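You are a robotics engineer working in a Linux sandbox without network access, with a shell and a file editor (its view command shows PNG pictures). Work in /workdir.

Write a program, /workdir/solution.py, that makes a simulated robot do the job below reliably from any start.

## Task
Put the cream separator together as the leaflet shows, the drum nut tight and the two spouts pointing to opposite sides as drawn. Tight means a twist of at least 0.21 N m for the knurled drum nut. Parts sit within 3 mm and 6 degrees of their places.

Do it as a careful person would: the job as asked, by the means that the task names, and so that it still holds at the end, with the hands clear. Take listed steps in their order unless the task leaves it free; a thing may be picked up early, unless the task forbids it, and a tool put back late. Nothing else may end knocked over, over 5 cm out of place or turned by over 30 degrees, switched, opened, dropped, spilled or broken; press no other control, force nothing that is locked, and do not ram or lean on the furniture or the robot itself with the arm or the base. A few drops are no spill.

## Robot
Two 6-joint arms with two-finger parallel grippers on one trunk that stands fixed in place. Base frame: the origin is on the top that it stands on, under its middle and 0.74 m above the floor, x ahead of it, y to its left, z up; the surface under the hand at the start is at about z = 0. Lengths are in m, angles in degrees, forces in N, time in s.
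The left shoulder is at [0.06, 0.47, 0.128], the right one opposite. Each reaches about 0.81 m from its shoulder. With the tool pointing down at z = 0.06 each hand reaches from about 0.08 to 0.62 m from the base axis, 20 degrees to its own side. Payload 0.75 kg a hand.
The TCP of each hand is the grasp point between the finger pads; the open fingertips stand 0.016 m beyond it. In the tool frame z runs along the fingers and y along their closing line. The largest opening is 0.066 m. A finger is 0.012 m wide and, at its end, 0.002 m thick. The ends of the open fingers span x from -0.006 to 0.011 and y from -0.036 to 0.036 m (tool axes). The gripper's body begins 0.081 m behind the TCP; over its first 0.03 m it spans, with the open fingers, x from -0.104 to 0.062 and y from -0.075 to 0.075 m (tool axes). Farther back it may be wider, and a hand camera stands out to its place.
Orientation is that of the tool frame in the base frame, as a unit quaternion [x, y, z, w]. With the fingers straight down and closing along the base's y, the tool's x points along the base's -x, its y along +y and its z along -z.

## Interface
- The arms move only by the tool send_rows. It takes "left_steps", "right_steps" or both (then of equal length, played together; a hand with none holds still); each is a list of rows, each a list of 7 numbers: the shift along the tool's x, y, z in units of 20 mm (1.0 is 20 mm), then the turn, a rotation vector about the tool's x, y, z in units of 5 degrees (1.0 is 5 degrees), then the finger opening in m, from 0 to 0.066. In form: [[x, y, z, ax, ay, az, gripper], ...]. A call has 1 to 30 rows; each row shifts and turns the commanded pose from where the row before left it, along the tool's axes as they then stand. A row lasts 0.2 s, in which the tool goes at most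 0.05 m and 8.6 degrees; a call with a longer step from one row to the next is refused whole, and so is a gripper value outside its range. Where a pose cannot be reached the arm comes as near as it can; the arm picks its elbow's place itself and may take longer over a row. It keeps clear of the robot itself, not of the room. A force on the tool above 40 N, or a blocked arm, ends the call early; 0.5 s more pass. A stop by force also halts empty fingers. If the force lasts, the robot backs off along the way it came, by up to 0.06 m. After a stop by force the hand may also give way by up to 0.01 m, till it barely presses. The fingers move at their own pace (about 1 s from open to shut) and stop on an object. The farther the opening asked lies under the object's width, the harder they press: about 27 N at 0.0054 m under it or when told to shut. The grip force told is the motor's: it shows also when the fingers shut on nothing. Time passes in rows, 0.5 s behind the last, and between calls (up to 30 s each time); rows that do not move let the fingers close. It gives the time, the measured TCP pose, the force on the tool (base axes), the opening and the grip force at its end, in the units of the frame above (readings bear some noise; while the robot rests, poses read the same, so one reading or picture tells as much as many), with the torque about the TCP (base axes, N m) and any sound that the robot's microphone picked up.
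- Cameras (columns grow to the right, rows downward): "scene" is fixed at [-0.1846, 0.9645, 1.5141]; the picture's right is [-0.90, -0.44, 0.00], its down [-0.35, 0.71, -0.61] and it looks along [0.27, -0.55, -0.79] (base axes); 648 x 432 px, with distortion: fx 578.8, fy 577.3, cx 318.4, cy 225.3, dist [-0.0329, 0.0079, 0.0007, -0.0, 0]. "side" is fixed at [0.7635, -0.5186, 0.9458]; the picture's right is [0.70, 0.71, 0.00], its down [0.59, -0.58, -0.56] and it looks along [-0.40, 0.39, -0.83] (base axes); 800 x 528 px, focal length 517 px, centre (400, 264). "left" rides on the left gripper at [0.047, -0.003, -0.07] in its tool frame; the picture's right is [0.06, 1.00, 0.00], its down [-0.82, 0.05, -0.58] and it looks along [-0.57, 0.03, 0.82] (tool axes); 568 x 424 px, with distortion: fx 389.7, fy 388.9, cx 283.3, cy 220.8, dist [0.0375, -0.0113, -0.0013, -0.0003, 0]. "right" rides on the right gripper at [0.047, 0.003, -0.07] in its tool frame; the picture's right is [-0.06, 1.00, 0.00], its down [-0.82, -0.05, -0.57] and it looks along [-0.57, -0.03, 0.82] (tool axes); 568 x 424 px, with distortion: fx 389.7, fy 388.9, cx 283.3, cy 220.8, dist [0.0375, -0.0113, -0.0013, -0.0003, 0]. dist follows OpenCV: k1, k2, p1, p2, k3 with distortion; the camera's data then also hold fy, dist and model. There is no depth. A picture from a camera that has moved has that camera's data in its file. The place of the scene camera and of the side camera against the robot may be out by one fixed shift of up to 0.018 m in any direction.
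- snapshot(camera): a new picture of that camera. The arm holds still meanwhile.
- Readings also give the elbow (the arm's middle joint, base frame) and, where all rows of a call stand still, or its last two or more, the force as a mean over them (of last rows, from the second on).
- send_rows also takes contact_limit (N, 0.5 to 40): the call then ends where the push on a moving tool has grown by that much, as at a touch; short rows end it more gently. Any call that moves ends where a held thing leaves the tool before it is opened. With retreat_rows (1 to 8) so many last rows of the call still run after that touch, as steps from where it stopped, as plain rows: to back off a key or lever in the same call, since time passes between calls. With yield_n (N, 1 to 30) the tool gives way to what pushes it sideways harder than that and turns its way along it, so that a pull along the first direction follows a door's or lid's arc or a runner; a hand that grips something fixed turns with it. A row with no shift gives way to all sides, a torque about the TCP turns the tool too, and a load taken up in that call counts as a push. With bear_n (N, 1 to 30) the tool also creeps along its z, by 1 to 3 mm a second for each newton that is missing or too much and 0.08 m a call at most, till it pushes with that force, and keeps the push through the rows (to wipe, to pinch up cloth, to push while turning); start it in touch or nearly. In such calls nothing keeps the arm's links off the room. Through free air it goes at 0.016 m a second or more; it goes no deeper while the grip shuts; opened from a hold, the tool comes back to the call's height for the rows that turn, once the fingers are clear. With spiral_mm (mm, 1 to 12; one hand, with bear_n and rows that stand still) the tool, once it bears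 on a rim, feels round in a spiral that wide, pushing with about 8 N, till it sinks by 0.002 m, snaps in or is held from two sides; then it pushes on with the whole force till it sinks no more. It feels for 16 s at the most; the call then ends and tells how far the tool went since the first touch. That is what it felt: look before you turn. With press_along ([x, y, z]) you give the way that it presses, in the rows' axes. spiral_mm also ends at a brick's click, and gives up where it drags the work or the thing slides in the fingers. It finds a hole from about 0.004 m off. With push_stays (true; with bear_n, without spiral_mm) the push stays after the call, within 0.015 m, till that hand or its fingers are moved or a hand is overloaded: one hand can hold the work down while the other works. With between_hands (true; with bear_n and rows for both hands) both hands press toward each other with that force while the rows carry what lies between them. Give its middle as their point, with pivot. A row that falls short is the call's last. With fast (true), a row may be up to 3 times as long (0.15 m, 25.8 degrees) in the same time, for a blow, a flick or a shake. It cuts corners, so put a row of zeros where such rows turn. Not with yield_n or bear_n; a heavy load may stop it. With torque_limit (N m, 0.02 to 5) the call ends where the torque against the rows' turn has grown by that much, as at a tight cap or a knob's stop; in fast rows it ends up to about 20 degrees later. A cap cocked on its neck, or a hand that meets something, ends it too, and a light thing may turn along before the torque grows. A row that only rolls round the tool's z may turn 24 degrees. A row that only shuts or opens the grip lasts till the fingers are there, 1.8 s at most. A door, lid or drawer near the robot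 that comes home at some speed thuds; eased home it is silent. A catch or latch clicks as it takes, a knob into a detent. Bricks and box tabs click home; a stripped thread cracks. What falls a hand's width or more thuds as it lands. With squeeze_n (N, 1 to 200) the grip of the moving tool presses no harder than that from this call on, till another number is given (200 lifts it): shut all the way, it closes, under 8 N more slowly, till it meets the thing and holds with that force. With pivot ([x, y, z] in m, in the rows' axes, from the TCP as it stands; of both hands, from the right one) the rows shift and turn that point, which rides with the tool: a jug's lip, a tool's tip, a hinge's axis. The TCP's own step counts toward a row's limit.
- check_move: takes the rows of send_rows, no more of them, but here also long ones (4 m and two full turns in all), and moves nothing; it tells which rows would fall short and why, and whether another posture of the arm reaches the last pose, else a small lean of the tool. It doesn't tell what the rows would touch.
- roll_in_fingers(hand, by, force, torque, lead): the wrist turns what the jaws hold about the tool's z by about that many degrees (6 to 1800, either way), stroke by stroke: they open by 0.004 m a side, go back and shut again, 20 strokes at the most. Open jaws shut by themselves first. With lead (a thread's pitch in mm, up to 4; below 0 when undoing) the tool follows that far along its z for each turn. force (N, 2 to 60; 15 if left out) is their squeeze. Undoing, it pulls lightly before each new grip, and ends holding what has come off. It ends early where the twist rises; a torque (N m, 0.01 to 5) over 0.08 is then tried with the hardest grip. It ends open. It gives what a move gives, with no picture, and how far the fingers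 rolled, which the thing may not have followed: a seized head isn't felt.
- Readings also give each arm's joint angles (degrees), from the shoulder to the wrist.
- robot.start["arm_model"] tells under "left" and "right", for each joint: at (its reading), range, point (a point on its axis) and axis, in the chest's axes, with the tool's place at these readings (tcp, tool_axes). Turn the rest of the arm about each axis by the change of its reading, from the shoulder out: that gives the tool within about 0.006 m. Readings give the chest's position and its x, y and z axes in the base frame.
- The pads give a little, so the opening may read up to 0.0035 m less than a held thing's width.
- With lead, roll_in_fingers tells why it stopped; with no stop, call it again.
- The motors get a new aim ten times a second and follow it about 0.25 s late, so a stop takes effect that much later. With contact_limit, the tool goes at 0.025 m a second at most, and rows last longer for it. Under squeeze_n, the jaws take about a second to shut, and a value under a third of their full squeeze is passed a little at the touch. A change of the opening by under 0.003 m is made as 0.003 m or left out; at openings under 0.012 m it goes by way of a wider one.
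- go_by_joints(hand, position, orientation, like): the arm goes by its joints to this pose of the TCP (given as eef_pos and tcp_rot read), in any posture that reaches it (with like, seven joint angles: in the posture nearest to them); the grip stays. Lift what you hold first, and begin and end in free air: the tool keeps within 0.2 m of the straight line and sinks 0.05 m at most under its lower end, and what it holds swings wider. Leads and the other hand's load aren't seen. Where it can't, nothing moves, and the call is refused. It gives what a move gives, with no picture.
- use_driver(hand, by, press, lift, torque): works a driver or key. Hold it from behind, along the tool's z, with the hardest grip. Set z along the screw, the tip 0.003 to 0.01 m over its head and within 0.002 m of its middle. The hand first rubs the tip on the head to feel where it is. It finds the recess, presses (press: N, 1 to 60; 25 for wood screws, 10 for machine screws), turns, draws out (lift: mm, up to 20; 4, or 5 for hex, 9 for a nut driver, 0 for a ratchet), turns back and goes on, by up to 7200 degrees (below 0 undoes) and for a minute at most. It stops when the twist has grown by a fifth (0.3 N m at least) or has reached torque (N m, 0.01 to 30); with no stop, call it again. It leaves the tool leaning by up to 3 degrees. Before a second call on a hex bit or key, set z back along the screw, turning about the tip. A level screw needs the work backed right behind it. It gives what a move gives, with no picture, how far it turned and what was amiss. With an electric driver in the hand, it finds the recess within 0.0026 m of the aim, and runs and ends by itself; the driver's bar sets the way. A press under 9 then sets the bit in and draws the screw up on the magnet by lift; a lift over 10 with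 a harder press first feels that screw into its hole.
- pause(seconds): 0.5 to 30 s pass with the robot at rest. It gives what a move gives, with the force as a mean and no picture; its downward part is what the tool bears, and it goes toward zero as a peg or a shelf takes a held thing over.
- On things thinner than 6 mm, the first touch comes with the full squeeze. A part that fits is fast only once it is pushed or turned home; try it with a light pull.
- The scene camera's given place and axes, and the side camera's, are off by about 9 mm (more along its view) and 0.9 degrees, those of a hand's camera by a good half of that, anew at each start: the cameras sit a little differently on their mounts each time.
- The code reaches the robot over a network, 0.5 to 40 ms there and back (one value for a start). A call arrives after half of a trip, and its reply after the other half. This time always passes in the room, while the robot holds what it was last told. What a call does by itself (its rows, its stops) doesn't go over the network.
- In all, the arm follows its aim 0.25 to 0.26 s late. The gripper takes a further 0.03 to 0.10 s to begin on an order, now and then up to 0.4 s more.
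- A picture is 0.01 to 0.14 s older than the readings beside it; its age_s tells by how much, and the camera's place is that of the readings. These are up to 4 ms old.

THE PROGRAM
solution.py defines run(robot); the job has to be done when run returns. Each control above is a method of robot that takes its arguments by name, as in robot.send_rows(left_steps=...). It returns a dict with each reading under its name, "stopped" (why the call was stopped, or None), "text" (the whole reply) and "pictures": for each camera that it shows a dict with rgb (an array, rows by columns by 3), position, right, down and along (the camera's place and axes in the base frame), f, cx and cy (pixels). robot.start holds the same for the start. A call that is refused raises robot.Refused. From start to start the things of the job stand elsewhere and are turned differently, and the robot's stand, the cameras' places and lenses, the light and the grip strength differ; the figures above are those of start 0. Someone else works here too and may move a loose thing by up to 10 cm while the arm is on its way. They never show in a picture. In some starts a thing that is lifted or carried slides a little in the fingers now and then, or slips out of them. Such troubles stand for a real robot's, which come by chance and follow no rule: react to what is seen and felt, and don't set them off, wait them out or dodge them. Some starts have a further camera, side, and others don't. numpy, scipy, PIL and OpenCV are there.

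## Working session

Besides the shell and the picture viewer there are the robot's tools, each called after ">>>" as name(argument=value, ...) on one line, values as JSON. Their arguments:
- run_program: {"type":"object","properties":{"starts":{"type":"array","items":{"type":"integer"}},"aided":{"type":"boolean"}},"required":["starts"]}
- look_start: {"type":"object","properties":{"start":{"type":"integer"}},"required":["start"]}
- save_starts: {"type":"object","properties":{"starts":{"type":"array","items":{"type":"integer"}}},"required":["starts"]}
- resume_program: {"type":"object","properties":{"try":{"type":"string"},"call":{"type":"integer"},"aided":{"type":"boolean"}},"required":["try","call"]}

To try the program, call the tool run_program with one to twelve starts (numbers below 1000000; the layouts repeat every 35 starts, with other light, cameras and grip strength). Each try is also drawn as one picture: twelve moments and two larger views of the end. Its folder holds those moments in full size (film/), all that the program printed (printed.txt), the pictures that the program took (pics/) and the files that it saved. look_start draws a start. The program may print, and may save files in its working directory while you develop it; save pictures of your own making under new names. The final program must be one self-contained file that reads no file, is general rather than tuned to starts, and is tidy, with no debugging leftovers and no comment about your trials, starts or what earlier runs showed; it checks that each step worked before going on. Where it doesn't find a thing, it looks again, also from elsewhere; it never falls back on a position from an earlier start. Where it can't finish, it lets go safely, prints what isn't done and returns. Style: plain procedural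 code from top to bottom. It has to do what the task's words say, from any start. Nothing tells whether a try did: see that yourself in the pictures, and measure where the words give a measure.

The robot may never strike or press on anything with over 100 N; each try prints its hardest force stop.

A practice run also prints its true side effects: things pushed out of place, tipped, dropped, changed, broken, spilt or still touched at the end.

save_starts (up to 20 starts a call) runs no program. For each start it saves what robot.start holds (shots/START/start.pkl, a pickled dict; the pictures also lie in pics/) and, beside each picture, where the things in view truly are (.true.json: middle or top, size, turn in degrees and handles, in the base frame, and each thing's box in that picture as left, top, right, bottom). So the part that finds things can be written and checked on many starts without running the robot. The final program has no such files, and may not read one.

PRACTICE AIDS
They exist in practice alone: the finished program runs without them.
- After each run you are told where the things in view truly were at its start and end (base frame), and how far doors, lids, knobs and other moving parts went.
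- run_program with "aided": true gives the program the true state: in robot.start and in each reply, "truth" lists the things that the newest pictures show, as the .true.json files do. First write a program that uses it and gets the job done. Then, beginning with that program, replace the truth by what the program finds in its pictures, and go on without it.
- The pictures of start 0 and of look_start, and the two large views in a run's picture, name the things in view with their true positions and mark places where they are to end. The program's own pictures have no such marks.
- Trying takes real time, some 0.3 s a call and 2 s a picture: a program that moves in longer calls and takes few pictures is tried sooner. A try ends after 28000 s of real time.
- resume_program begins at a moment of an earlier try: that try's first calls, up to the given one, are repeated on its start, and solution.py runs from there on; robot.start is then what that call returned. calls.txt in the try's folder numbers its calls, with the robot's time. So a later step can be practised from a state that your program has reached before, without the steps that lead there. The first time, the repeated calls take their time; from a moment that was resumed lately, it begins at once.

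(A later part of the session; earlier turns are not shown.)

```bash
cd /workdir && cat src/10_head.py src/20_shapes.py
```

```text
"""Puts the cream separator together.

All parts are found and measured by fitting their outlines in the pictures of the hand cameras.
The same fits calibrate the arms. Lengths are in mm and angles in radians unless a name or a
comment says otherwise; a pose is a 4 x 4 matrix.
"""
from types import SimpleNamespace as Record

import cv2
import numpy as np
from scipy.spatial import cKDTree
from scipy.spatial.transform import Rotation

DEG = np.pi / 180
X, Y, Z = np.eye(3)
HANDS = ("left", "right")


class Mishap(Exception):
    """Something did not go as meant; the step in hand is begun again."""


# ---------------------------------------------------------------------------------------------
# Poses and kinematics

SHOULDER = {"left": np.array([60.0, 470.0, 128.0]), "right": np.array([60.0, -470.0, 128.0])}
JOINT_SIGNS = {"left": np.array([-1, 1, 1, -1, 1, -1]), "right": np.ones(6)}
UPPER_ARM = np.array([60.0, 0.0, 300.0])
FOREARM = 300.0
WRIST_TO_TOOL = 199.7
JOINT_RANGE = np.array([[-170, -100, 16, -165, 12, -170], [170, 67, 172, 165, 123, 170]]) * DEG


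def frame(position=(0, 0, 0), rotation=np.eye(3)):
    pose = np.eye(4)
    pose[:3, :3], pose[:3, 3] = rotation, position
    return pose


def turn(vector):
    """The rotation matrix of a rotation vector."""
    return cv2.Rodrigues(np.array(vector, float))[0]


def turn_between(start, end):
    """The rotation vector, in outer axes, that takes one pose's axes to another's."""
    return Rotation.from_matrix(end[:3, :3] @ start[:3, :3].T).as_rotvec()


def moved(pose, shift=(0, 0, 0), spin=(0, 0, 0)):
    """The pose shifted, and turned about its own origin, both in outer axes."""
    return frame(pose[:3, 3] + shift, turn(spin) @ pose[:3, :3])


def raised(pose, height):
    return moved(pose, height * Z)


def turned_about(pose, centre, spin):
    return frame(centre, turn(spin)) @ frame(-centre) @ pose


def carry(pose, points):
    return points @ pose[:3, :3].T + pose[:3, 3]


def local(pose, points):
    return (points - pose[:3, 3]) @ pose[:3, :3]


def invert(pose):
    return np.linalg.inv(pose)


def length(vectors):
    return np.linalg.norm(vectors, axis=-1)


def unit(vectors):
    return vectors / np.maximum(length(vectors), 1e-12)[..., None]


def wrap(angle):
    return (angle + np.pi) % (2 * np.pi) - np.pi


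def yaw_of(pose):
    return np.arctan2(pose[1, 0] - pose[0, 1], pose[0, 0] + pose[1, 1])


def lean_of(pose):
    return np.arccos(np.clip(pose[2, 2], -1, 1))


def aligned(pose, other):
    """The pose moved onto the origin and z axis of another, without a turn about that axis."""
    axis = np.cross(pose[:3, 2], other[:3, 2])
    angle = np.arctan2(length(axis), pose[:3, 2] @ other[:3, 2])
    return frame(other[:3, 3], turn(unit(axis) * angle) @ pose[:3, :3])


def pointing(yaw, tilt):
    """Tool axes with a level closing line and the fingers tilted from straight down toward yaw."""
    return turn(yaw * Z) @ turn((np.pi - tilt) * Y)


def grid(*axes):
    return np.stack(np.meshgrid(*axes, indexing="ij"), -1).reshape(-1, len(axes)).astype(float)


def span(half, step):
    count = int(round(half / step))
    return np.arange(-count, count + 1) * step


def chain(hand, q):
    """The tool's pose at these joint angles, each joint's axis, and a point on each axis."""
    waist = turn(q[0] * Z)
    upper = waist @ turn(q[1] * Y)
    fore = upper @ turn(q[2] * Y)
    rolled = fore @ turn(q[3] * Z)
    tool = rolled @ turn(q[4] * Y) @ turn(q[5] * Z)
    shoulder = SHOULDER[hand]
    elbow = shoulder + upper @ UPPER_ARM
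    wrist = elbow + FOREARM * fore[:, 2]
    axes = np.array([Z, waist[:, 1], waist[:, 1], fore[:, 2], rolled[:, 1], tool[:, 2]])
    points = np.array([shoulder, shoulder, elbow, wrist, wrist, wrist])
    return frame(wrist + WRIST_TO_TOOL * tool[:, 2], tool), axes, points


def unchain(hand, pose):
    """The joint angles for a tool pose, elbow up; None where the arm is too short."""
    wrist = pose[:3, 3] - WRIST_TO_TOOL * pose[:3, 2] - SHOULDER[hand]
    upper, crook = length(UPPER_ARM), np.arctan2(UPPER_ARM[0], UPPER_ARM[2])
    cosine = (wrist @ wrist - upper ** 2 - FOREARM ** 2) / (2 * upper * FOREARM)
    if abs(cosine) > 1:
        return None
    bend = np.arccos(cosine)
    waist = np.arctan2(wrist[1], wrist[0])
    rise = (np.arctan2(length(wrist[:2]), wrist[2])
            - np.arctan2(FOREARM * np.sin(bend), upper + FOREARM * cosine))
    rest = (turn(waist * Z) @ turn((rise + bend) * Y)).T @ pose[:3, :3]
    return np.array([waist, rise - crook, bend + crook, np.arctan2(rest[1, 2], rest[0, 2]),
                     np.arccos(np.clip(rest[2, 2], -1, 1)), np.arctan2(rest[2, 1], -rest[2, 0])])


def true_joints(arm):
    return arm.read + arm.offsets


def tool_pose(arm, q=None):
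    """Where the tool truly is, by the arm's calibration."""
    return arm.stand @ chain(arm.hand, true_joints(arm) if q is None else q)[0]


def joints_for(arm, pose):
    """The true joint angles that put the tool at this pose; None if they are out of range."""
    q = unchain(arm.hand, invert(arm.stand) @ pose)
    return q if q is not None and joint_room(arm, q) > 0 else None


def joint_room(arm, q):
    """How far the nearest joint is from the end of its range."""
    read = q - arm.offsets
    return min((read - JOINT_RANGE[0]).min(), (JOINT_RANGE[1] - read).min(), q[2] - 24 * DEG, read[2] - 22 * DEG)


def read_pose(reading, hand):
    return frame(1000 * np.array(reading[hand + "_eef_pos"]),
                 Rotation.from_quat(reading[hand + "_tcp_rot"]).as_matrix())


def read_joints(reading, hand):
    """The joint readings, made finer with the help of the pose reading."""
    q = np.array(reading[hand + "_joint angles"])[[0, 1, 3, 4, 5, 6]] * DEG * JOINT_SIGNS[hand]
    pose, axes, points = chain(hand, q)
    told = read_pose(reading, hand)
    rows = np.vstack([np.cross(axes, pose[:3, 3] - points).T, axes.T * 900, np.eye(6) * 1200])
    gaps = np.r_[told[:3, 3] - pose[:3, 3], turn_between(pose, told) * 900, np.zeros(6)]
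    return q + np.linalg.lstsq(rows * np.r_[[10] * 3, [1] * 9][:, None],
                               gaps * np.r_[[10] * 3, [1] * 9], rcond=None)[0]


# ---------------------------------------------------------------------------------------------
# Shapes: a profile (radius, height) that is turned about the z axis, or straight edges

def shape(colour, profile=(), faint=(), edges=(), box=None, rest=0.0):
    """faint: profile corners that make no edge in a picture; box: the low and high corner of
    what stands out from the profile; rest: the height at which it is laid out."""
    profile = np.array(profile, float).reshape(-1, 2)
    radius, height = profile.max(0, initial=0)
    return Record(colour=colour, profile=profile, faint=faint, rest=rest, radius=radius, height=height,
                  edges=np.array(edges, float).reshape(-1, 2, 3), distances=None,
                  box=None if box is None else np.array(box, float))


def polyline(*corners):
    return list(zip(corners, corners[1:]))


def mirrored(edges):
    return edges + [[(x, -y, z) for x, y, z in edge] for edge in edges]


def arc(radius, height, start, end, centre=(0, 0)):
    return polyline(*[(centre[0] + radius * np.cos(angle), centre[1] + radius * np.sin(angle), height)
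                      for angle in np.linspace(start, end, 7) * DEG])


def finger_corners(opening):
    """The outline of the finger on the tool's +y side, as its hand's camera sees it."""
    corners = np.array([[15.0, 15.1, -15], [8.8, 1.55, 16.1], [8.8, 0.05, 16.1], [-1.0, -0.1, 15.9],
                        [-17.85, 4.6, -30]])
    return corners + Y * opening / 2


SHAPES = {
    "base": shape("red", [(72.1, 0), (72.1, 6), (70.1, 8), (62, 8), (53, 65), (46.6, 65), (46.6, 70),
                          (44.8, 72), (42, 72), (42.1, 65), (14, 65), (14, 67), (0, 67)], faint=(7, 10)),
    "bottom": shape("white", [(10, 0), (10, 15), (32, 15), (32, 21), (26, 21), (25, 24), (7, 24), (7, 87),
                              (5.8, 87), (5.8, 97), (5, 97), (5, 100), (0, 100)], faint=(0, 1, 8, 9, 10)),
    "seal": shape("black", [(30, 0), (30, 4), (26.3, 4), (26.3, 0), (30, 0)], faint=(4,), rest=16),
    "distributor": shape("white", [(25, 0), (25, 1.8), (13.4, 15.4), (10, 15.3), (10, 53), (9.4, 54),
                                   (7.3, 54), (7.3, 0)], faint=(5,)),
    "disc": shape("white", [(25.5, 0), (25.5, 1.7), (13.85, 15), (10.5, 15), (10.5, 13), (24, 0.1)],
                  faint=(4, 5), rest=20.7),
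    "top disc": shape("yellow", [(25.5, 0), (25.5, 1.7), (13.8, 14.5), (13.8, 23.1), (10.45, 23.1),
                                 (10.45, 14), (24, 0.1)], faint=(5, 6), rest=20.7),
    "hood": shape("white", [(31.05, 0), (31.05, 37), (18, 52), (18, 62), (7.4, 62), (7.4, 58)], faint=(5,)),
    "nut": shape("yellow", [(16, 0), (16, 14), (6.25, 14), (6.25, 0)]),
    "skim spout": shape("blue", [(51, 0), (51, 60), (46.7, 60), (46.5, 65), (44.9, 67), (43.3, 67),
                                 (43.5, 55.5), (47, 55), (47, 38.5), (36, 38.4), (36, 35.5)],
                        box=[(50, -9, 26), (117, 9, 49)]),
    "cream spout": shape("yellow", [(51, 0), (51, 46), (46.7, 46), (46.5, 51), (44.9, 53), (43.3, 53),
                                    (43.5, 41.5), (47, 41), (47, 24.3), (36, 22.5), (36, 19)], faint=(10,),
                         box=[(50, -9, 10), (117, 9, 35)]),
    "chamber": shape("white", [(51, 0), (51, 38), (48.5, 38), (47, 36.5), (47, 12), (24.5, 12), (24.5, 19),
                               (22.5, 19), (21.5, 18), (21.5, 12), (0, 12)]),
    "float": shape("orange", [(20, 0), (20, 9.8), (8, 9.8), (8, 22.8), (7, 24), (0, 24)]),
    "bowl": shape("white", [(46.5, 0), (46.5, 8), (85.9, 35.3), (85.9, 72.1), (82.3, 72.1), (82.3, 35.4),
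                            (48, 10.1), (11, 10.1), (11, 28), (7.4, 28), (6, 26.5), (6, 10)], faint=(0, 1, 11)),
    "tap": shape("black", [(5.5, 0), (5.5, 59.6), (11, 59.6), (11, 82), (9, 84), (0, 84)], faint=(1,)),
    "holder": shape("white", [(26, 0), (26.1, 5.3), (10.9, 7), (11.1, 27.6), (6.1, 27.6), (6, 5)], faint=(5,)),
    "peg": shape("blue", [(14, 0), (14, 22), (10, 36), (0, 36)]),
    "seal stand": shape("white", [(50, 0), (50, 6), (40, 16), (0, 16)]),
    "arm foot": shape("black", [(110, 0), (110, 20), (60, 20), (60, 150), (0, 150)]),
    "pole": shape("black", [(52, 0), (52, 90), (25, 90), (25, 600), (0, 600)]),
    "leaflet": shape("white", box=[(0, -212, 0), (170, 212, 305)]),
}

# Edges that tell how a thing is turned about its axis
LEAFLET_LEAN = turn(27 * DEG * Y)
MARKS = {
    "base": mirrored(arc(3.8, 11, 0, 360, (47.1, 47.1)) + arc(3.8, 11, 0, 360, (-47.1, 47.1))),
    "bottom": (polyline(*[(10.8 * x, 10.8 * y, 0) for x, y in ((1, 1), (-1, 1), (-1, -1), (1, -1), (1, 1))])
               + mirrored([[(x, 10.8, z), (x, 10.8, z + 5)] for x in (-10.8, 10.8) for z in (0, 2, 4, 6, 8, 10)])),
    "skim spout": mirrored([[(53, y, 48), (115, y, 38)] for y in (6.3, 8.9)]),
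    "cream spout": mirrored([[(53, y, 34), (115, y, 22)] for y in (6.3, 8.9)]),
    "seal": mirrored([[(-33, y, 0), (33, y, 0)] for y in (14.5, 21.7)]
                     + polyline((-36, 0, -10), (-36, 40, -10), (36, 40, -10), (36, 0, -10))),
    "leaflet": mirrored(polyline((0, 0, 2), (0, 210, 2), LEAFLET_LEAN @ (0, 210, 290))),
}
```

```bash
cd /workdir && cat src/30_vision.py src/35_room.py
```

```text
# ---------------------------------------------------------------------------------------------
# Fitting shapes in pictures

def make_view(picture):
    rgb = picture["rgb"]
    told = frame(1000 * np.array(picture["position"]), Rotation.from_matrix(
        np.array([picture["right"], picture["down"], picture["along"]]).T).as_matrix())
    return Record(rgb=rgb, told=told, pose=told, light=None, directions=None, colours=None, adjusted=False,
                  focal=np.array([picture["f"], picture.get("fy", picture["f"])]),
                  centre=np.array([picture["cx"], picture["cy"]]),
                  lens=np.array(picture.get("dist", np.zeros(5))),
                  size=np.array(rgb.shape[1::-1]), covered=np.zeros(rgb.shape[:2], np.uint8))


def project(view, points):
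    seen = local(view.pose, points)
    depth = np.maximum(seen[..., 2], 1.0)
    x, y = np.clip(seen[..., 0] / depth, -9, 9), np.clip(seen[..., 1] / depth, -9, 9)
    k1, k2, p1, p2, k3 = view.lens
    r2 = np.minimum(x * x + y * y, 1.5)
    gain = 1 + r2 * (k1 + r2 * (k2 + r2 * k3))
    return view.centre + view.focal * np.stack([x * gain + 2 * p1 * x * y + p2 * (r2 + 2 * x * x),
                                                y * gain + 2 * p2 * x * y + p1 * (r2 + 2 * y * y)], -1)


def pixel_motion(view, points):
    """For each point, the 2 x 3 matrix that tells how its pixel moves when it does."""
    seen = local(view.pose, points)
    slope = seen[:, :2] / seen[:, 2:]
    axes = view.pose[:3, :3].T
    return (axes[:2] - slope[:, :, None] * axes[2]) * (view.focal / seen[:, 2:])[:, :, None]


def pixels_on_level(view, pixels, height):
    """Where the rays of these pixels meet a level plane."""
    rays = np.c_[(pixels - view.centre) / view.focal, np.ones(len(pixels))] @ view.pose[:3, :3].T
    eye = view.pose[:3, 3]
    return eye + rays * ((height - eye[2]) / np.minimum(rays[:, 2], -1e-3))[:, None]


def in_sight(view, pixels, border=4):
    inside = ((pixels > border) & (pixels < view.size - 1 - border)).all(-1)
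    column, row = pixels[inside].astype(int).T
    inside[inside] = view.covered[row, column] == 0
    return inside


def hidden_by(profile, points, eye):
    """Which points a turned profile hides from the eye; all in the profile's own frame."""
    rays = unit(eye - points)
    rays[np.abs(rays[:, 2]) < 1e-4, 2] = 1e-4
    (r, z), (dr, dz) = profile[:-1].T, np.diff(profile, axis=0).T
    t0, t1 = (z - points[:, 2:]) / rays[:, 2:], dz / rays[:, 2:]
    x0, y0 = points[:, :1] + t0 * rays[:, :1], points[:, 1:2] + t0 * rays[:, 1:2]
    x1, y1 = t1 * rays[:, :1], t1 * rays[:, 1:2]
    a, b, c = x1 * x1 + y1 * y1 - dr * dr + 1e-30, x0 * x1 + y0 * y1 - r * dr, x0 * x0 + y0 * y0 - r * r
    square = b * b - a * c
    root = np.sqrt(np.maximum(square, 0))
    hit = np.zeros(square.shape, bool)
    for s in ((root - b) / a, (-root - b) / a):
        hit |= (square > 0) & (s >= 0) & (s <= 1) & (t0 + s * t1 > 0.5)
    return hit.any(1)


def outline(form, eye, spacing):
    """Points on the edges that a shape shows to the eye, and their tangents, in its own frame."""
    points, tangents = [], []
    reach, bearing = max(length(eye[:2]), 1e-6), np.arctan2(eye[1], eye[0])
    for index, (r, z) in enumerate(form.profile):
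        if r > 0 and index not in form.faint:
            count = int(np.clip(2 * np.pi * r / spacing, 10, 120))
            angles = bearing + (np.arange(count) + 0.5) * 2 * np.pi / count
            cos, sin = np.cos(angles), np.sin(angles)
            points.append(np.stack([r * cos, r * sin, np.full(count, z)], 1))
            tangents.append(np.stack([-sin, cos, np.zeros(count)], 1))
    lines = list(form.edges)
    for index, ((r0, z0), (r1, z1)) in enumerate(zip(form.profile, form.profile[1:])):
        if z1 - z0 > 2.5 and not {index, index + 1} <= set(form.faint):
            cosine = (r0 + (r1 - r0) * (eye[2] - z0) / (z1 - z0)) / reach
            for angle in bearing + np.array([-1, 1]) * np.arccos(cosine) if abs(cosine) < 1 else ():
                side = np.array([np.cos(angle), np.sin(angle), 0])
                lines.append((r0 * side + z0 * Z, r1 * side + z1 * Z))
    for start, end in lines:
        along, ray = end - start, unit(eye - start)
        count = int(np.clip(length(along - ray * (along @ ray)) / spacing, 1, 60))
        points.append(start + along * ((np.arange(count) + 0.5) / count)[:, None])
        tangents.append(np.tile(unit(along), (count, 1)))
    points, tangents = np.vstack(points), np.vstack(tangents)
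    shown = ~hidden_by(form.profile, points, eye) if len(form.profile) else slice(None)
    return points[shown], tangents[shown]


def unhidden(points, eye, others):
    """Which points no other thing hides from the eye."""
    shown = np.ones(len(points), bool)
    rays = eye - points
    for other in others:
        form = other.shape
        offset = carry(other.pose, Z * form.height / 2) - points
        along = np.clip((offset * rays).sum(1) / (rays * rays).sum(1), 0, 1)
        near = shown & (length(offset - along[:, None] * rays) < np.hypot(form.radius, form.height / 2))
        if near.any() and len(form.profile):
            shown[near] = ~hidden_by(form.profile, local(other.pose, points[near]), local(other.pose, eye))
    return shown


def visible_edges(view, form, pose, others=(), pixel_step=3.0):
    """Edge points of a shape that the picture should show, their normals in the picture, and the
    share of its outline that they make up."""
    eye = view.pose[:3, 3]
    spacing = pixel_step * length(carry(pose, Z * form.height / 2) - eye) / view.focal[0]
    points, tangents = outline(form, local(pose, eye), spacing)
    total = max(len(points), 1)
    points, tangents = carry(pose, points), tangents @ pose[:3, :3].T
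    keep = in_sight(view, project(view, points)) & (local(view.pose, points)[:, 2] > 10)
    keep[keep] = unhidden(points[keep], eye, others)
    points, tangents = points[keep], tangents[keep]
    along = unit(project(view, points + 0.1 * tangents) - project(view, points))
    return points, along[:, ::-1] * [1, -1], len(points) / total


def direction_maps(view):
    """For each of twelve directions, how clearly each pixel lies on an edge across it."""
    if view.directions is None:
        image = cv2.GaussianBlur(view.rgb.astype(np.float32), (0, 0), 0.6)
        gain = 0.5 / np.sqrt(cv2.blur(image, (5, 5)) + 4)
        gx, gy = cv2.Sobel(image, -1, 1, 0) * gain, cv2.Sobel(image, -1, 0, 1) * gain
        xx, xy, yy = (cv2.transform(product, np.ones((1, 3))) for product in (gx * gx, gx * gy, gy * gy))
        power = xx + yy
        strength = power / (power + 0.5 * cv2.GaussianBlur(power, (0, 0), 2.5) + 2) * (view.covered == 0)
        angle = (np.arctan2(2 * xy, xx - yy) * (128 / np.pi)).round().astype(int).astype(np.uint8)
        maps = []
        for index in range(12):
            table = (255 * np.cos(np.pi * (np.arange(256) / 256 - index / 12)) ** 8).astype(np.float32)
            maps.append(cv2.GaussianBlur(strength * cv2.LUT(angle, table), (0, 0), 1.1).astype(np.uint8))
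        view.directions = np.stack(maps)
        view.directions[:, [0, -1]] = view.directions[:, :, [0, -1]] = 0
    return view.directions


def colour_maps(view):
    """Which pixels have each of the parts' colours, against the grey of the table."""
    if view.colours is None:
        rgb = cv2.GaussianBlur(view.rgb, (0, 0), 0.8) + np.float32(6)
        sample = rgb[::6, ::6][view.covered[::6, ::6] == 0]
        tint = sample.max(1) / sample.min(1)
        grey = np.median(sample[tint < max(1.35, np.quantile(tint, 0.2))], axis=0)
        r, g, b = cv2.split(rgb / grey)
        view.colours = {"red": (r > 1.45 * g) & (g < 1.3 * b), "orange": (r > 1.3 * g) & (g > 1.2 * b),
                        "yellow": (g > 1.25 * b) & (r > 0.9 * g) & (r < 1.55 * g), "blue": b > 1.3 * r}
        plain = ~np.any(list(view.colours.values()), axis=0)
        view.colours.update(black=plain & (g < 0.7), white=plain & (g > 0.5))
    return view.colours


def colour_share(view, form, fit):
    """The share of a fit's edges that have the shape's colour on one side at least."""
    sides = [np.clip(fit.pixels + k * fit.normals + 0.5, 0, view.size - 1).astype(int) for k in (-2, 2)]
    mask = colour_maps(view)[form.colour]
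    return np.mean(np.any([mask[side[:, 1], side[:, 0]] for side in sides], axis=0))


def edge_scores(view, points, normals, shifts):
    """For each shift of the points, how well they lie on edges of the picture (0 to 1)."""
    maps = direction_maps(view)
    layers = np.round(np.arctan2(normals[:, 1], normals[:, 0]) * 12 / np.pi).astype(np.int32) % 12
    start, motion = project(view, points) + 0.5, pixel_motion(view, points)
    column, row = (np.clip((shifts @ motion[:, k].T + start[:, k]).astype(np.int32), 0, view.size[k] - 1)
                   for k in (0, 1))
    return maps.ravel()[(layers * view.size[1] + row) * view.size[0] + column].mean(1) / 255


def ranked_poses(view, form, poses, shifts, others=()):
    """These poses, each with the best of these shifts, in the order of how well they lie on edges."""
    ranked = []
    for pose in poses:
        points, normals, _ = visible_edges(view, form, pose, others, 6.0)
        every = len(points) // 100 + 1
        scores = edge_scores(view, points[::every], normals[::every], shifts) if len(points) >= 10 else None
        ranked.append((0.0, pose) if scores is None else (scores.max(), moved(pose, shifts[scores.argmax()])))
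    return [pose for _, pose in sorted(ranked, key=lambda entry: -entry[0])]


def sight_shifts(view, pose, across, along):
    """A grid of shifts across and along the line of sight, about a pixel and a half apart."""
    ray = pose[:3, 3] - view.pose[:3, 3]
    step = max(1.5 * length(ray) / view.focal[0], across / 14)
    side = unit(np.cross(ray, view.pose[:3, 1]))
    axes = np.array([side, np.cross(unit(ray), side), unit(ray)])
    return grid(span(across, step), span(across, step), span(along, 4 * step)) @ axes


def find_edges(view, pixels, normals, width):
    """For each pixel, the offset along its normal to the most likely edge, and that edge's strength."""
    if view.light is None:
        view.light = cv2.GaussianBlur((view.rgb / np.float32(255)) ** 2.2, (0, 0), 0.6)
    offsets = span(np.ceil(2.5 * width) + 1, 0.5)
    line = pixels[:, None] + offsets[:, None] * normals[:, None]
    beside = (normals[:, ::-1] * [1, -1])[:, None]
    colours = sum(cv2.remap(view.light, (line + k * beside).astype(np.float32), None, cv2.INTER_LINEAR,
                            borderMode=cv2.BORDER_REPLICATE) for k in (-1, 0, 1)) / 3
    change = length(colours[:, 2:] - colours[:, :-2])
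    before, middle, after = change[:, :-2], change[:, 1:-1], change[:, 2:]
    offsets, strength = offsets[2:-2], 30 * middle / (colours[:, 2:-2].mean(2) + 0.002) ** 0.77
    merit = ((middle >= after) & (middle > before)) * np.sqrt(strength) * np.exp(-0.5 * (offsets / width) ** 2)
    pick = np.arange(len(pixels)), merit.argmax(1)
    a, b, c = before[pick], middle[pick], after[pick]
    fine = np.clip(0.25 * (a - c) / np.minimum(a - 2 * b + c, -1e-6), -0.5, 0.5)
    return offsets[pick[1]] + fine, strength[pick] * (merit[pick] > 0)


def spread(shift, spin):
    """The covariance of a pose that is unsure by so much along and about each axis."""
    return np.diag(np.r_[np.ones(3) * shift, np.ones(3) * spin] ** 2)


def fit_pose(view, form, pose, others=(), slack=spread(3.0, 2 * DEG), widths=(2.0, 1.5, 1.0, 1.0),
             expected=None):
    """Draws a shape's pose onto the picture's edges, held near the expected pose by its slack.
    Gives None if too little of it is in sight."""
    start = pose if expected is None else expected
    stiffness = np.linalg.inv(slack)
    for index, width in enumerate(widths):
        if index % 2 == 0:
            points, normals, share = visible_edges(view, form, pose, others)
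            if len(points) < 20:
                return None
            own = local(pose, points)
        points = carry(pose, own)
        offsets, strength = find_edges(view, project(view, points), normals, width)
        weights = 2 * np.clip((strength - 2) / 8, 0, 1) / (1 + (offsets / (0.7 * width)) ** 2) ** 2
        shift = np.einsum("ni,nij->nj", normals, pixel_motion(view, points))
        rows = np.c_[shift, np.cross(points - pose[:3, 3], shift)]
        information, pull = rows.T @ (rows * weights[:, None]), rows.T @ (weights * offsets)
        back = np.r_[start[:3, 3] - pose[:3, 3], turn_between(pose, start)]
        step = np.linalg.solve(information + stiffness, pull + stiffness @ back)
        pose = moved(pose, step[:3], step[3:])
    rest = np.linalg.solve(information + stiffness / 30, pull - information @ step)
    return Record(pose=pose, unbiased=moved(pose, rest[:3], rest[3:]), information=information,
                  share=share, pixels=project(view, carry(pose, own)), normals=normals,
                  quality=np.mean((np.abs(offsets - rows @ step) < 0.8) & (strength > 3)))


# ---------------------------------------------------------------------------------------------
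# Keeping clear of things

TIPS = np.array([3.9, 0.0, 16.0])      # the middle between the fingertips, in the tool's frame
FAR = 40.0                             # wider gaps all count the same
HAND_BOXES = np.array([[(-22, -76, -108), (24, 76, -81)], [(24, -12, -92), (64, 12, -66)],
                       [(-106, -32, -145), (-22, 32, -83)], [(-40, -35, -230), (35, 35, -108)]], float)


def box_points(box, step=16):
    points = grid(*[np.linspace(low, high, int((high - low) / step) + 2) for low, high in box.T])
    return points[((points == box[0]) | (points == box[1])).any(1)]


def hand_points(opening, tips=True):
    """Points all over the hand, in the tool's frame."""
    points = [box_points(box) for box in HAND_BOXES]
    for back in (0, 6) * tips + (12, 18, 25, 33, 42, 52, 62, 74, 86):
        flare = min(back, 60)
        across = np.linspace(-1 - 0.37 * flare, 8.8 + 0.2 * flare + 10 * (back > 50), 3 + back // 25)
        faces = opening / 2 + np.array([0.1 * flare, 1.5 + 0.433 * flare])
        points.append(grid(across, np.r_[faces, -faces], [TIPS[2] - back]))
    return np.vstack(points)


def shape_points(form):
    """Points all over a shape, in its own frame."""
    points = [] if form.box is None else [box_points(form.box, 12)]
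    for start, end in zip(form.profile, form.profile[1:]):
        for r, z in np.linspace(start, end, int(length(end - start) / 15) + 1, endpoint=False):
            angles = np.linspace(0, 2 * np.pi, int(r / 2.2) + 5)
            points.append(np.c_[r * np.cos(angles), r * np.sin(angles), np.full(len(angles), z)])
    return np.vstack(points)


def load_points(arm):
    """Points all over the hand and what it holds."""
    points = hand_points(arm.width if arm.held else max(arm.opening, arm.width))
    return np.vstack([points, carry(arm.hold, shape_points(arm.held.shape))]) if arm.held else points


def gaps_to(thing, points):
    """How far each point is from a thing."""
    form, own = thing.shape, local(thing.pose, points)
    gaps = np.full(points.shape[:-1], FAR)
    if len(form.profile):
        if form.distances is None:
            corners = np.vstack([form.profile, [form.profile[-1, 0], form.profile[0, 1]]]) + [0, FAR]
            free = np.ones((int(2 * (form.height + 2 * FAR)), int(2 * (form.radius + FAR))), np.uint8)
            cv2.fillPoly(free, [np.round(2 * corners).astype(np.int32)], 0)
            form.distances = cv2.distanceTransform(free, cv2.DIST_L2, 5) / 2
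        rows, columns = form.distances.shape
        gaps = form.distances[np.clip(2 * (own[..., 2] + FAR) + 0.5, 0, rows - 1).astype(int),
                              np.minimum(2 * np.hypot(own[..., 0], own[..., 1]) + 0.5, columns - 1).astype(int)]
    if form.box is not None:
        gaps = np.minimum(gaps, length(own - np.clip(own, *form.box)))
    return gaps


def present(w, *but):
    return [thing for thing in w.things if thing.state != "gone" and not any(thing is other for other in but)]


def other_arm(w, arm):
    return w.arms[HANDS[1 - HANDS.index(arm.hand)]]


def arm_points(arm, q, cloud):
    """Points all over the forearm, and those of a cloud that rides with the tool."""
    tool, axes, joints = chain(arm.hand, q)
    sides = 35 * np.array([axes[2], np.cross(axes[2], axes[3])])
    forearm = np.linspace(joints[2], joints[3], 11)[:, None] + np.vstack([sides, -sides])
    return carry(arm.stand, np.vstack([carry(tool, cloud), forearm.reshape(-1, 3)]))


def room(w, arm, path, cloud, *but):
    """For each of these joint angles, the narrowest gap between the arm and what is around it."""
    points = np.array([arm_points(arm, q, cloud) for q in path])
    low, high = points.min((0, 1)), points.max((0, 1))
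    gaps = np.minimum(points[..., 2].min(1) - w.floor, FAR)
    for thing in present(w, arm.held, *but) + w.fixtures:
        form = thing.shape
        middle = carry(thing.pose, Z * form.height / 2)
        if form.box is not None or (length(middle - np.clip(middle, low, high))
                                    < np.hypot(form.radius, form.height / 2) + FAR):
            gaps = np.minimum(gaps, gaps_to(thing, points).min(1) - 5 * (thing.name == "tap"))
    other = other_arm(w, arm)
    if other.held:
        tree = cKDTree(arm_points(other, true_joints(other), load_points(other)))
        gaps = np.minimum(gaps, tree.query(points, distance_upper_bound=2 * FAR)[0].min(1) - 20)
    return gaps
```

```bash
cd /workdir && cat src/40_motion.py src/50_model.py
```

```text
# ---------------------------------------------------------------------------------------------
# Moving the soft arms

WIDE = 66.0
SAG = np.array([0, -0.22, -0.11, -1.0, -0.7, 0]) * DEG        # per N m of weight on the joint
FRICTION = np.array([0.17, 0.49, 0.82, 0.16, 0.33, 0.23]) * DEG
FRICTION_PER_LOAD = np.array([0, 0.1, -0.09, 0, 0, 0]) * DEG
LEAST_MOVE = np.array([0.05, 0.06, 0.06, 0.1, 0.08, 0.1]) * DEG   # a joint sticks on anything less
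ROW_SHIFT, ROW_TURN = 48.0, 8.3 * DEG
MARGIN = 20.0                                                 # the gap that is kept on the way


def make_arm(hand):
    return Record(hand=hand, read=None, width=WIDE, opening=WIDE, command=None, lost=True,
                  goal=None, side=np.zeros(6), trail=np.zeros((2, 6)), twist=0.0,
                  errors=np.zeros(17), offsets=np.zeros(6), stand=np.eye(4),
                  told_mount=None, seen_mount=None, mount=None, mount_quality=-1.0, blank=None,
                  held=None, hold=None, unsure=None)


def take_reading(w, reading):
    for hand, arm in w.arms.items():
        arm.read = read_joints(reading, hand)
        arm.width = 1000 * reading[hand + "_gripper_width"]
        arm.twist = read_pose(reading, hand)[:3, 2] @ reading[hand + "_moment"]
    return reading


def trailing(arm, q):
    """How far each joint's aim has to be ahead of the joint to move it backward and forward."""
    pose, axes, points = chain(arm.hand, q)
    shoulder, elbow, wrist = points[1:4]
    centres = np.array([(shoulder + elbow) / 2, (elbow + wrist) / 2, wrist + 80 * pose[:3, 2]])
    masses = np.array([0.8, 0.7, 0.8]) * (np.arange(3) >= np.array([[3], [0], [1], [2], [2], [3]]))
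    levers = np.einsum("jm,jmk->jk", masses, centres - points[:, None]) / 1000
    load = (np.cross(levers, -9.81 * Z) * axes).sum(1)
    friction = FRICTION + FRICTION_PER_LOAD * np.abs(load)
    return SAG * load + np.array([-friction, friction]) + arm.trail


def renew_aim(w, arm):
    """In free air, sets the arm's aim outright, since after a stop it is known only roughly."""
    try:
        take_reading(w, w.robot.go_by_joints(
            hand=arm.hand, position=(arm.command[:3, 3] / 1000).tolist(),
            orientation=Rotation.from_matrix(arm.command[:3, :3]).as_quat().tolist()))
        arm.lost, arm.goal = False, None
    except w.robot.Refused:
        pass


def send_poses(w, arm, poses, **options):
    """Sends the arm's aim through these poses. Tells whether a limit that was asked for stopped it."""
    rows, aims = [], [arm.command]
    for pose in poses:
        shift, spin = pose[:3, 3] - aims[-1][:3, 3], turn_between(aims[-1], pose)
        count = int(max(length(shift) / ROW_SHIFT, length(spin) / ROW_TURN)) + 1
        for _ in range(count):
            axes = aims[-1][:3, :3]
            rows.append(np.r_[shift @ axes / 20 / count, spin @ axes / (5 * DEG) / count,
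                              arm.opening / 1000].round(9).tolist())
            aims.append(moved(aims[-1], shift / count, spin / count))
    for first in range(0, len(rows), 30):
        before = chain(arm.hand, arm.read)[0]
        reading = take_reading(w, w.robot.send_rows(**{arm.hand + "_steps": rows[first:first + 30]}, **options))
        if reading["stopped"] or "bear_n" in options:
            now = chain(arm.hand, arm.read)[0]
            arm.command = moved(aims[first], now[:3, 3] - before[:3, 3], turn_between(before, now))
            arm.lost, arm.goal = True, None
            if not {"contact_limit", "bear_n"} & set(options):
                arm.command = now
                raise Mishap(reading["stopped"])
            return True
    arm.command = aims[-1]
    return False


def drive(w, arm, path, free=True, **options):
    """Takes the arm through these true joint angles, aiming ahead by what each joint trails.
    In free air it learns from where the arm ends. Tells whether a limit stopped it."""
    if arm.goal is None:
        arm.goal, arm.side = arm.read, np.zeros(6)
    goals, aims = [arm.goal], []
    for q in path:
        goal = q - arm.offsets
        going = np.abs(goal - arm.goal) > LEAST_MOVE
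        arm.goal, arm.side = np.where(going, goal, arm.goal), np.where(going, np.sign(goal - arm.goal), arm.side)
        back, forth = trailing(arm, goal)
        aims.append(goal + (forth + back) / 2 + arm.side * (forth - back) / 2)
        goals.append(arm.goal)
    stopped = send_poses(w, arm, [chain(arm.hand, aim)[0] for aim in aims + aims[-1:]], **options)
    if free and not arm.lost:
        ways = np.ptp(goals, axis=0)
        miss = np.clip(goal - arm.read, -DEG, DEG) * (ways > 0)
        arm.trail += np.where([arm.side < 0, arm.side > 0], 0.5, 0.25 if ways.max() > 10 * DEG else 0.0) * miss
    return stopped


def set_fingers(w, arm, opening, squeeze=200):
    arm.opening = opening
    send_poses(w, arm, [arm.command], squeeze_n=squeeze)


def eased(count):
    """Shares of a way for so many rows, with a soft start and end."""
    speeds = np.minimum(np.minimum(np.arange(count) + 0.7, np.arange(count)[::-1] + 0.35), 2)
    return np.cumsum(speeds) / speeds.sum()


def joint_path(arm, start, end):
    """Joint angles from start to end, moving all joints evenly."""
    poses = [tool_pose(arm, q) for q in np.linspace(start, end, 4)]
    far = sum(max(length(b[:3, 3] - a[:3, 3]) / 36, length(turn_between(a, b)) / (7.4 * DEG))
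              for a, b in zip(poses, poses[1:]))
    return [start + (end - start) * share for share in eased(int(far + 2.5))]


def straight_path(arm, start, end, pace):
    """Joint angles along the straight line between two tool poses, at so many mm a row."""
    shift, spin = end[:3, 3] - start[:3, 3], turn_between(start, end)
    far = max(length(shift) / pace, length(spin) / (5 * DEG))
    path = [joints_for(arm, moved(start, shift * share, spin * share)) for share in eased(int(far + 2.2))]
    if any(q is None for q in path):
        raise Mishap("a place is out of reach")
    return path


def glide(w, arm, pose, pace=12.0, free=True, **options):
    """Moves the tool straight to a pose."""
    return drive(w, arm, straight_path(arm, tool_pose(arm), pose, pace), free, **options)


def run_up(arm, pose, point, height):
    """A pose above this one from which all joints come to it in motion, so that none sticks.
    The given point of the tool comes straight down."""
    centre = carry(pose, point)
    outward = unit((centre - SHOULDER[arm.hand]) * [1, 1, 0])
    return raised(turned_about(pose, centre, 1.2 * DEG * outward), height)


def settle(w, arm, pose, point, across, up, tries=5):
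    """Comes down to a pose again and again, until a point of the tool is near enough to its place."""
    for attempt in range(tries):
        miss = carry(pose, point) - carry(tool_pose(arm), point)
        if length(miss[:2]) < across * (1 + 0.12 * attempt) and abs(miss[2]) < up:
            return
        start = run_up(arm, pose, point, 9)
        drive(w, arm, straight_path(arm, tool_pose(arm), start, 12) + straight_path(arm, start, pose, 3.5))


def lifted(arm, q, height, reach):
    """Joint angles with the tool at least this high and the wrist at most this far out."""
    pose = chain(arm.hand, q)[0]
    pose[2, 3] = max(pose[2, 3], height)
    wrist = pose[:3, 3] - WRIST_TO_TOOL * pose[:3, 2] - SHOULDER[arm.hand]
    reach = min(reach, np.sqrt(max(588 ** 2 - wrist[2] ** 2, 100)))
    pose[:2, 3] -= unit(wrist[:2]) * max(length(wrist[:2]) - reach, 0)
    q = unchain(arm.hand, pose)
    return np.clip(q, *(JOINT_RANGE + arm.offsets + np.array([[3], [-3]]) * DEG))


def travel(w, arm, pose):
    """Takes the tool to a pose by the shortest way that keeps clear of everything."""
    if arm.lost:
        renew_aim(w, arm)
    start, goal, cloud = true_joints(arm), joints_for(arm, pose), load_points(arm)
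    if goal is None:
        raise Mishap("a place is out of reach")
    ways = [[start, goal]]
    for height, reach in grid((110, 160, 210, 260, 320, 380), (600, 400, 280)):
        up, over = lifted(arm, start, height, 600), lifted(arm, goal, height, 600)
        inner = [lifted(arm, q, height, reach) for q in (start, goal)]
        ways += [[start, inner[0], goal], [start, inner[1], goal], [start, *inner, goal],
                 [start, up, *inner, over, goal]]
    paths = [[q for a, b in zip(way, way[1:]) if np.abs(b - a).max() > 0.5 * DEG or b is goal
              for q in joint_path(arm, a, b)] for way in ways]
    ends, best = room(w, arm, [start, goal], cloud), (-np.inf, None)
    for path in sorted(paths, key=len):
        places = np.array([tool_pose(arm, q)[:3, 3] for q in [start] + path])
        wanted = np.minimum(0.7 * ends[0] + 0.2 * length(places[1:] - places[0]),
                            0.7 * ends[1] + 0.2 * length(places[1:] - places[-1]))
        share = (room(w, arm, path, cloud) / np.clip(wanted, 1, MARGIN)).min()
        best = max(best, (share, path), key=lambda entry: entry[0])
        if share >= 1:
            break
    if best[0] < 0.4:
        raise Mishap("there is no clear way")
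    drive(w, arm, best[1])


def around_shoulder(arm, bearing, reach, height, yaw=0.0, tilt=0.0):
    return frame(SHOULDER[arm.hand] * [1, 1, 0] + turn(bearing * Z) @ [reach, 0, height],
                 pointing(bearing + yaw, tilt))


def park(w, arm):
    travel(w, arm, around_shoulder(arm, 0, 260, 260))


def take_turn(w, arm):
    """Makes this the arm that works; the other one waits at its own side."""
    if w.working is not None and w.working is not arm:
        park(w, w.working)
    w.working = arm
    return arm


# ---------------------------------------------------------------------------------------------
# Calibrating the arms on what their cameras see

ERROR_SIZES = np.r_[[3 * DEG] * 6, [4.0] * 3, [0.4 * DEG] * 2, [0.3] * 3, [0.2 * DEG] * 3]
PLAY = np.array([0.06, 0.06, 0.08, 0.1, 0.1, 0.1]) * DEG      # what a joint differs from view to view


def find_mount(arm, picture):
    """Measures where the hand's camera sits, from the open fingers in its picture."""
    view = make_view(picture)
    if arm.told_mount is None:
        arm.told_mount = invert(chain(arm.hand, arm.read)[0]) @ view.told
    view.pose = arm.told_mount
    fingers = shape("black", edges=mirrored(polyline(*finger_corners(arm.width))))
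    pose = ranked_poses(view, fingers, [frame(shift) for shift in grid(*[span(16, 8)] * 3)],
                        grid(*[span(4.2, 0.6)] * 3))[0]
    fit = fit_pose(view, fingers, pose, slack=spread(5.0, 0.4 * DEG), widths=(2, 2, 1.5, 1, 1, 1))
    if fit.quality > arm.mount_quality:
        arm.seen_mount = arm.mount = invert(fit.pose) @ arm.told_mount
        arm.mount_quality = fit.quality
        arm.blank = Record(focal=view.focal, centre=view.centre, lens=view.lens, size=view.size,
                           covered=finger_cover(view, arm))


def finger_cover(view, arm):
    """The pixels that the hand's own fingers cover."""
    bare = Record(**{**vars(view), "pose": arm.mount})
    corners = finger_corners(arm.width)
    flare = corners[0] + [[0, 60, -40], [3, 60, -14], [3, 6.3, -14]]
    root = corners[-1] + np.array([[-9, 2.5, -24], [0, 60, -24]])
    cover = np.zeros(view.rgb.shape[:2], np.uint8)
    for side in (1, -1):
        pixels = project(bare, np.vstack([flare, corners, root]) * [1, side, 1])
        cv2.fillPoly(cover, [pixels.round().astype(np.int32)], 1)
    return cv2.dilate(cover, cv2.getStructuringElement(cv2.MORPH_ELLIPSE, (9, 9)))


def hand_view(arm, picture):
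    view = make_view(picture)
    view.arm, view.q = arm, unchain(arm.hand, view.told @ invert(arm.told_mount))
    view.play, view.sightings = np.zeros(6), []
    view.pose, view.covered = camera_pose(view)[0], finger_cover(view, arm)
    return view


def camera_pose(view):
    """Where the camera was by the calibration, and its twist for each of the arm's errors."""
    arm = view.arm
    tool, axes, points = chain(arm.hand, view.q + arm.errors[:6] + view.play)
    tool = arm.stand @ tool
    camera = tool @ arm.mount
    turns = np.vstack([axes @ arm.stand[:3, :3].T, X, Y, tool[:3, :3].T])
    pivots = np.vstack([carry(arm.stand, points), [SHOULDER[arm.hand]] * 2, [camera[:3, 3]] * 3])
    twists = np.zeros((17, 6))
    twists[np.r_[:6, 9:11, 14:17]] = np.c_[np.cross(pivots, turns), turns]
    twists[6:9, :3], twists[11:14, :3] = np.eye(3), tool[:3, :3].T
    return camera, twists


def loosened(weight, ray, across, along):
    """The weight of a measured pose with some more doubt across its ray and, as a share, along it."""
    doubts = spread(across, 0.25 * DEG)
    doubts[:3, :3] += np.outer(ray, ray) * along ** 2
    return np.linalg.solve(np.eye(6) + weight @ doubts, weight)


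def make_sighting(view, thing, fit):
    """A fit as a measurement in the camera's axes, no surer than shapes are known."""
    ray = fit.pose[:3, 3] - view.pose[:3, 3]
    weight = loosened(fit.information, ray, 0.1 + 0.0004 * length(ray), 0.004)
    axes = np.kron(np.eye(2), view.pose[:3, :3])
    return Record(thing=thing, pose=invert(view.pose) @ fit.unbiased, weight=axes.T @ weight @ axes, trust=1.0)


def add_sighting(view, thing, fit):
    view.sightings.append(make_sighting(view, thing, fit))


def calibrate(w, rounds=2):
    """Adjusts the arms' errors and the places of the things that were seen standing."""
    views = [view for view in w.views if view.sightings]
    things = list({id(s.thing): s.thing for view in views for s in view.sightings}.values())
    column = {id(thing): 34 + 2 * index for index, thing in enumerate(things)}
    size = 34 + 2 * len(things)
    prior = np.r_[ERROR_SIZES, ERROR_SIZES, [300.0] * (size - 34)] ** -2
    for _ in range(rounds):
        matrix, pull, plays = np.diag(prior), np.zeros(size), []
        pull[:34] = -prior[:34] * np.r_[w.arms["left"].errors, w.arms["right"].errors]
        for view in views:
            view.pose, twists = camera_pose(view)
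            axes = np.kron(np.eye(2), view.pose[:3, :3])
            used = np.r_[17 * HANDS.index(view.arm.hand) + np.arange(17),
                         [column[id(s.thing)] + k for s in view.sightings for k in (0, 1)]]
            block, force = np.zeros((len(used),) * 2), np.zeros(len(used))
            for index, sighting in enumerate(view.sightings):
                pose = view.pose @ sighting.pose
                gap = np.r_[sighting.thing.pose[:3, 3] - pose[:3, 3], pose[1, 2], -pose[0, 2], 0]
                rows = np.zeros((len(used), 6))
                rows[:17] = twists
                rows[:17, :3] += np.cross(twists[:, 3:], pose[:3, 3])
                rows[17 + 2 * index:19 + 2 * index, :2] = -np.eye(2)
                weight = axes @ sighting.weight @ axes.T
                if view.adjusted:
                    sighting.trust = 1 / (1 + gap @ weight @ gap / 16)
                weighted = rows @ weight * sighting.trust
                block, force = block + weighted @ rows.T, force + weighted @ gap
            play = np.linalg.solve(block[:6, :6] + np.diag(PLAY ** -2),
                                   np.c_[force[:6] - view.play / PLAY ** 2, block[:6]])
            matrix[np.ix_(used, used)] += block - block[:, :6] @ play[:, 1:]
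            pull[used] += force - block[:, :6] @ play[:, 0]
            plays.append((used, play))
        spreads = np.linalg.inv(matrix)
        step = spreads @ pull
        for view, (used, play) in zip(views, plays):
            view.play, view.adjusted = view.play + play[:, 0] - play[:, 1:] @ step[used], True
        for thing in things:
            thing.pose[:2, 3] += step[column[id(thing)]:][:2]
        for index, arm in enumerate(w.arms.values()):
            own = slice(17 * index, 17 * index + 17)
            errors = arm.errors = arm.errors + step[own]
            shoulder = frame(SHOULDER[arm.hand])
            arm.stand = moved(shoulder, errors[6:9], np.r_[errors[9:11], 0]) @ invert(shoulder)
            arm.mount = moved(arm.seen_mount, errors[11:14], errors[14:17])
    w.spreads, w.columns = spreads, column
    for view in w.views:
        view.pose = camera_pose(view)[0]
        view.arm.offsets = view.arm.errors[:6] + view.play


def doubt(w, view, thing):
    """How far a thing may be from where a view should show it, by what the calibration knows."""
    twists = camera_pose(view)[1]
    rows = np.zeros((len(w.spreads), 3))
    rows[17 * HANDS.index(view.arm.hand):][:17] = twists[:, :3] + np.cross(twists[:, 3:], thing.pose[:3, 3])
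    if id(thing) in w.columns:
        rows[w.columns[id(thing)]:][:2, :2] = -np.eye(2)
    return 2 + 2.5 * np.sqrt(np.linalg.eigvalsh(rows.T @ w.spreads @ rows).max())
```

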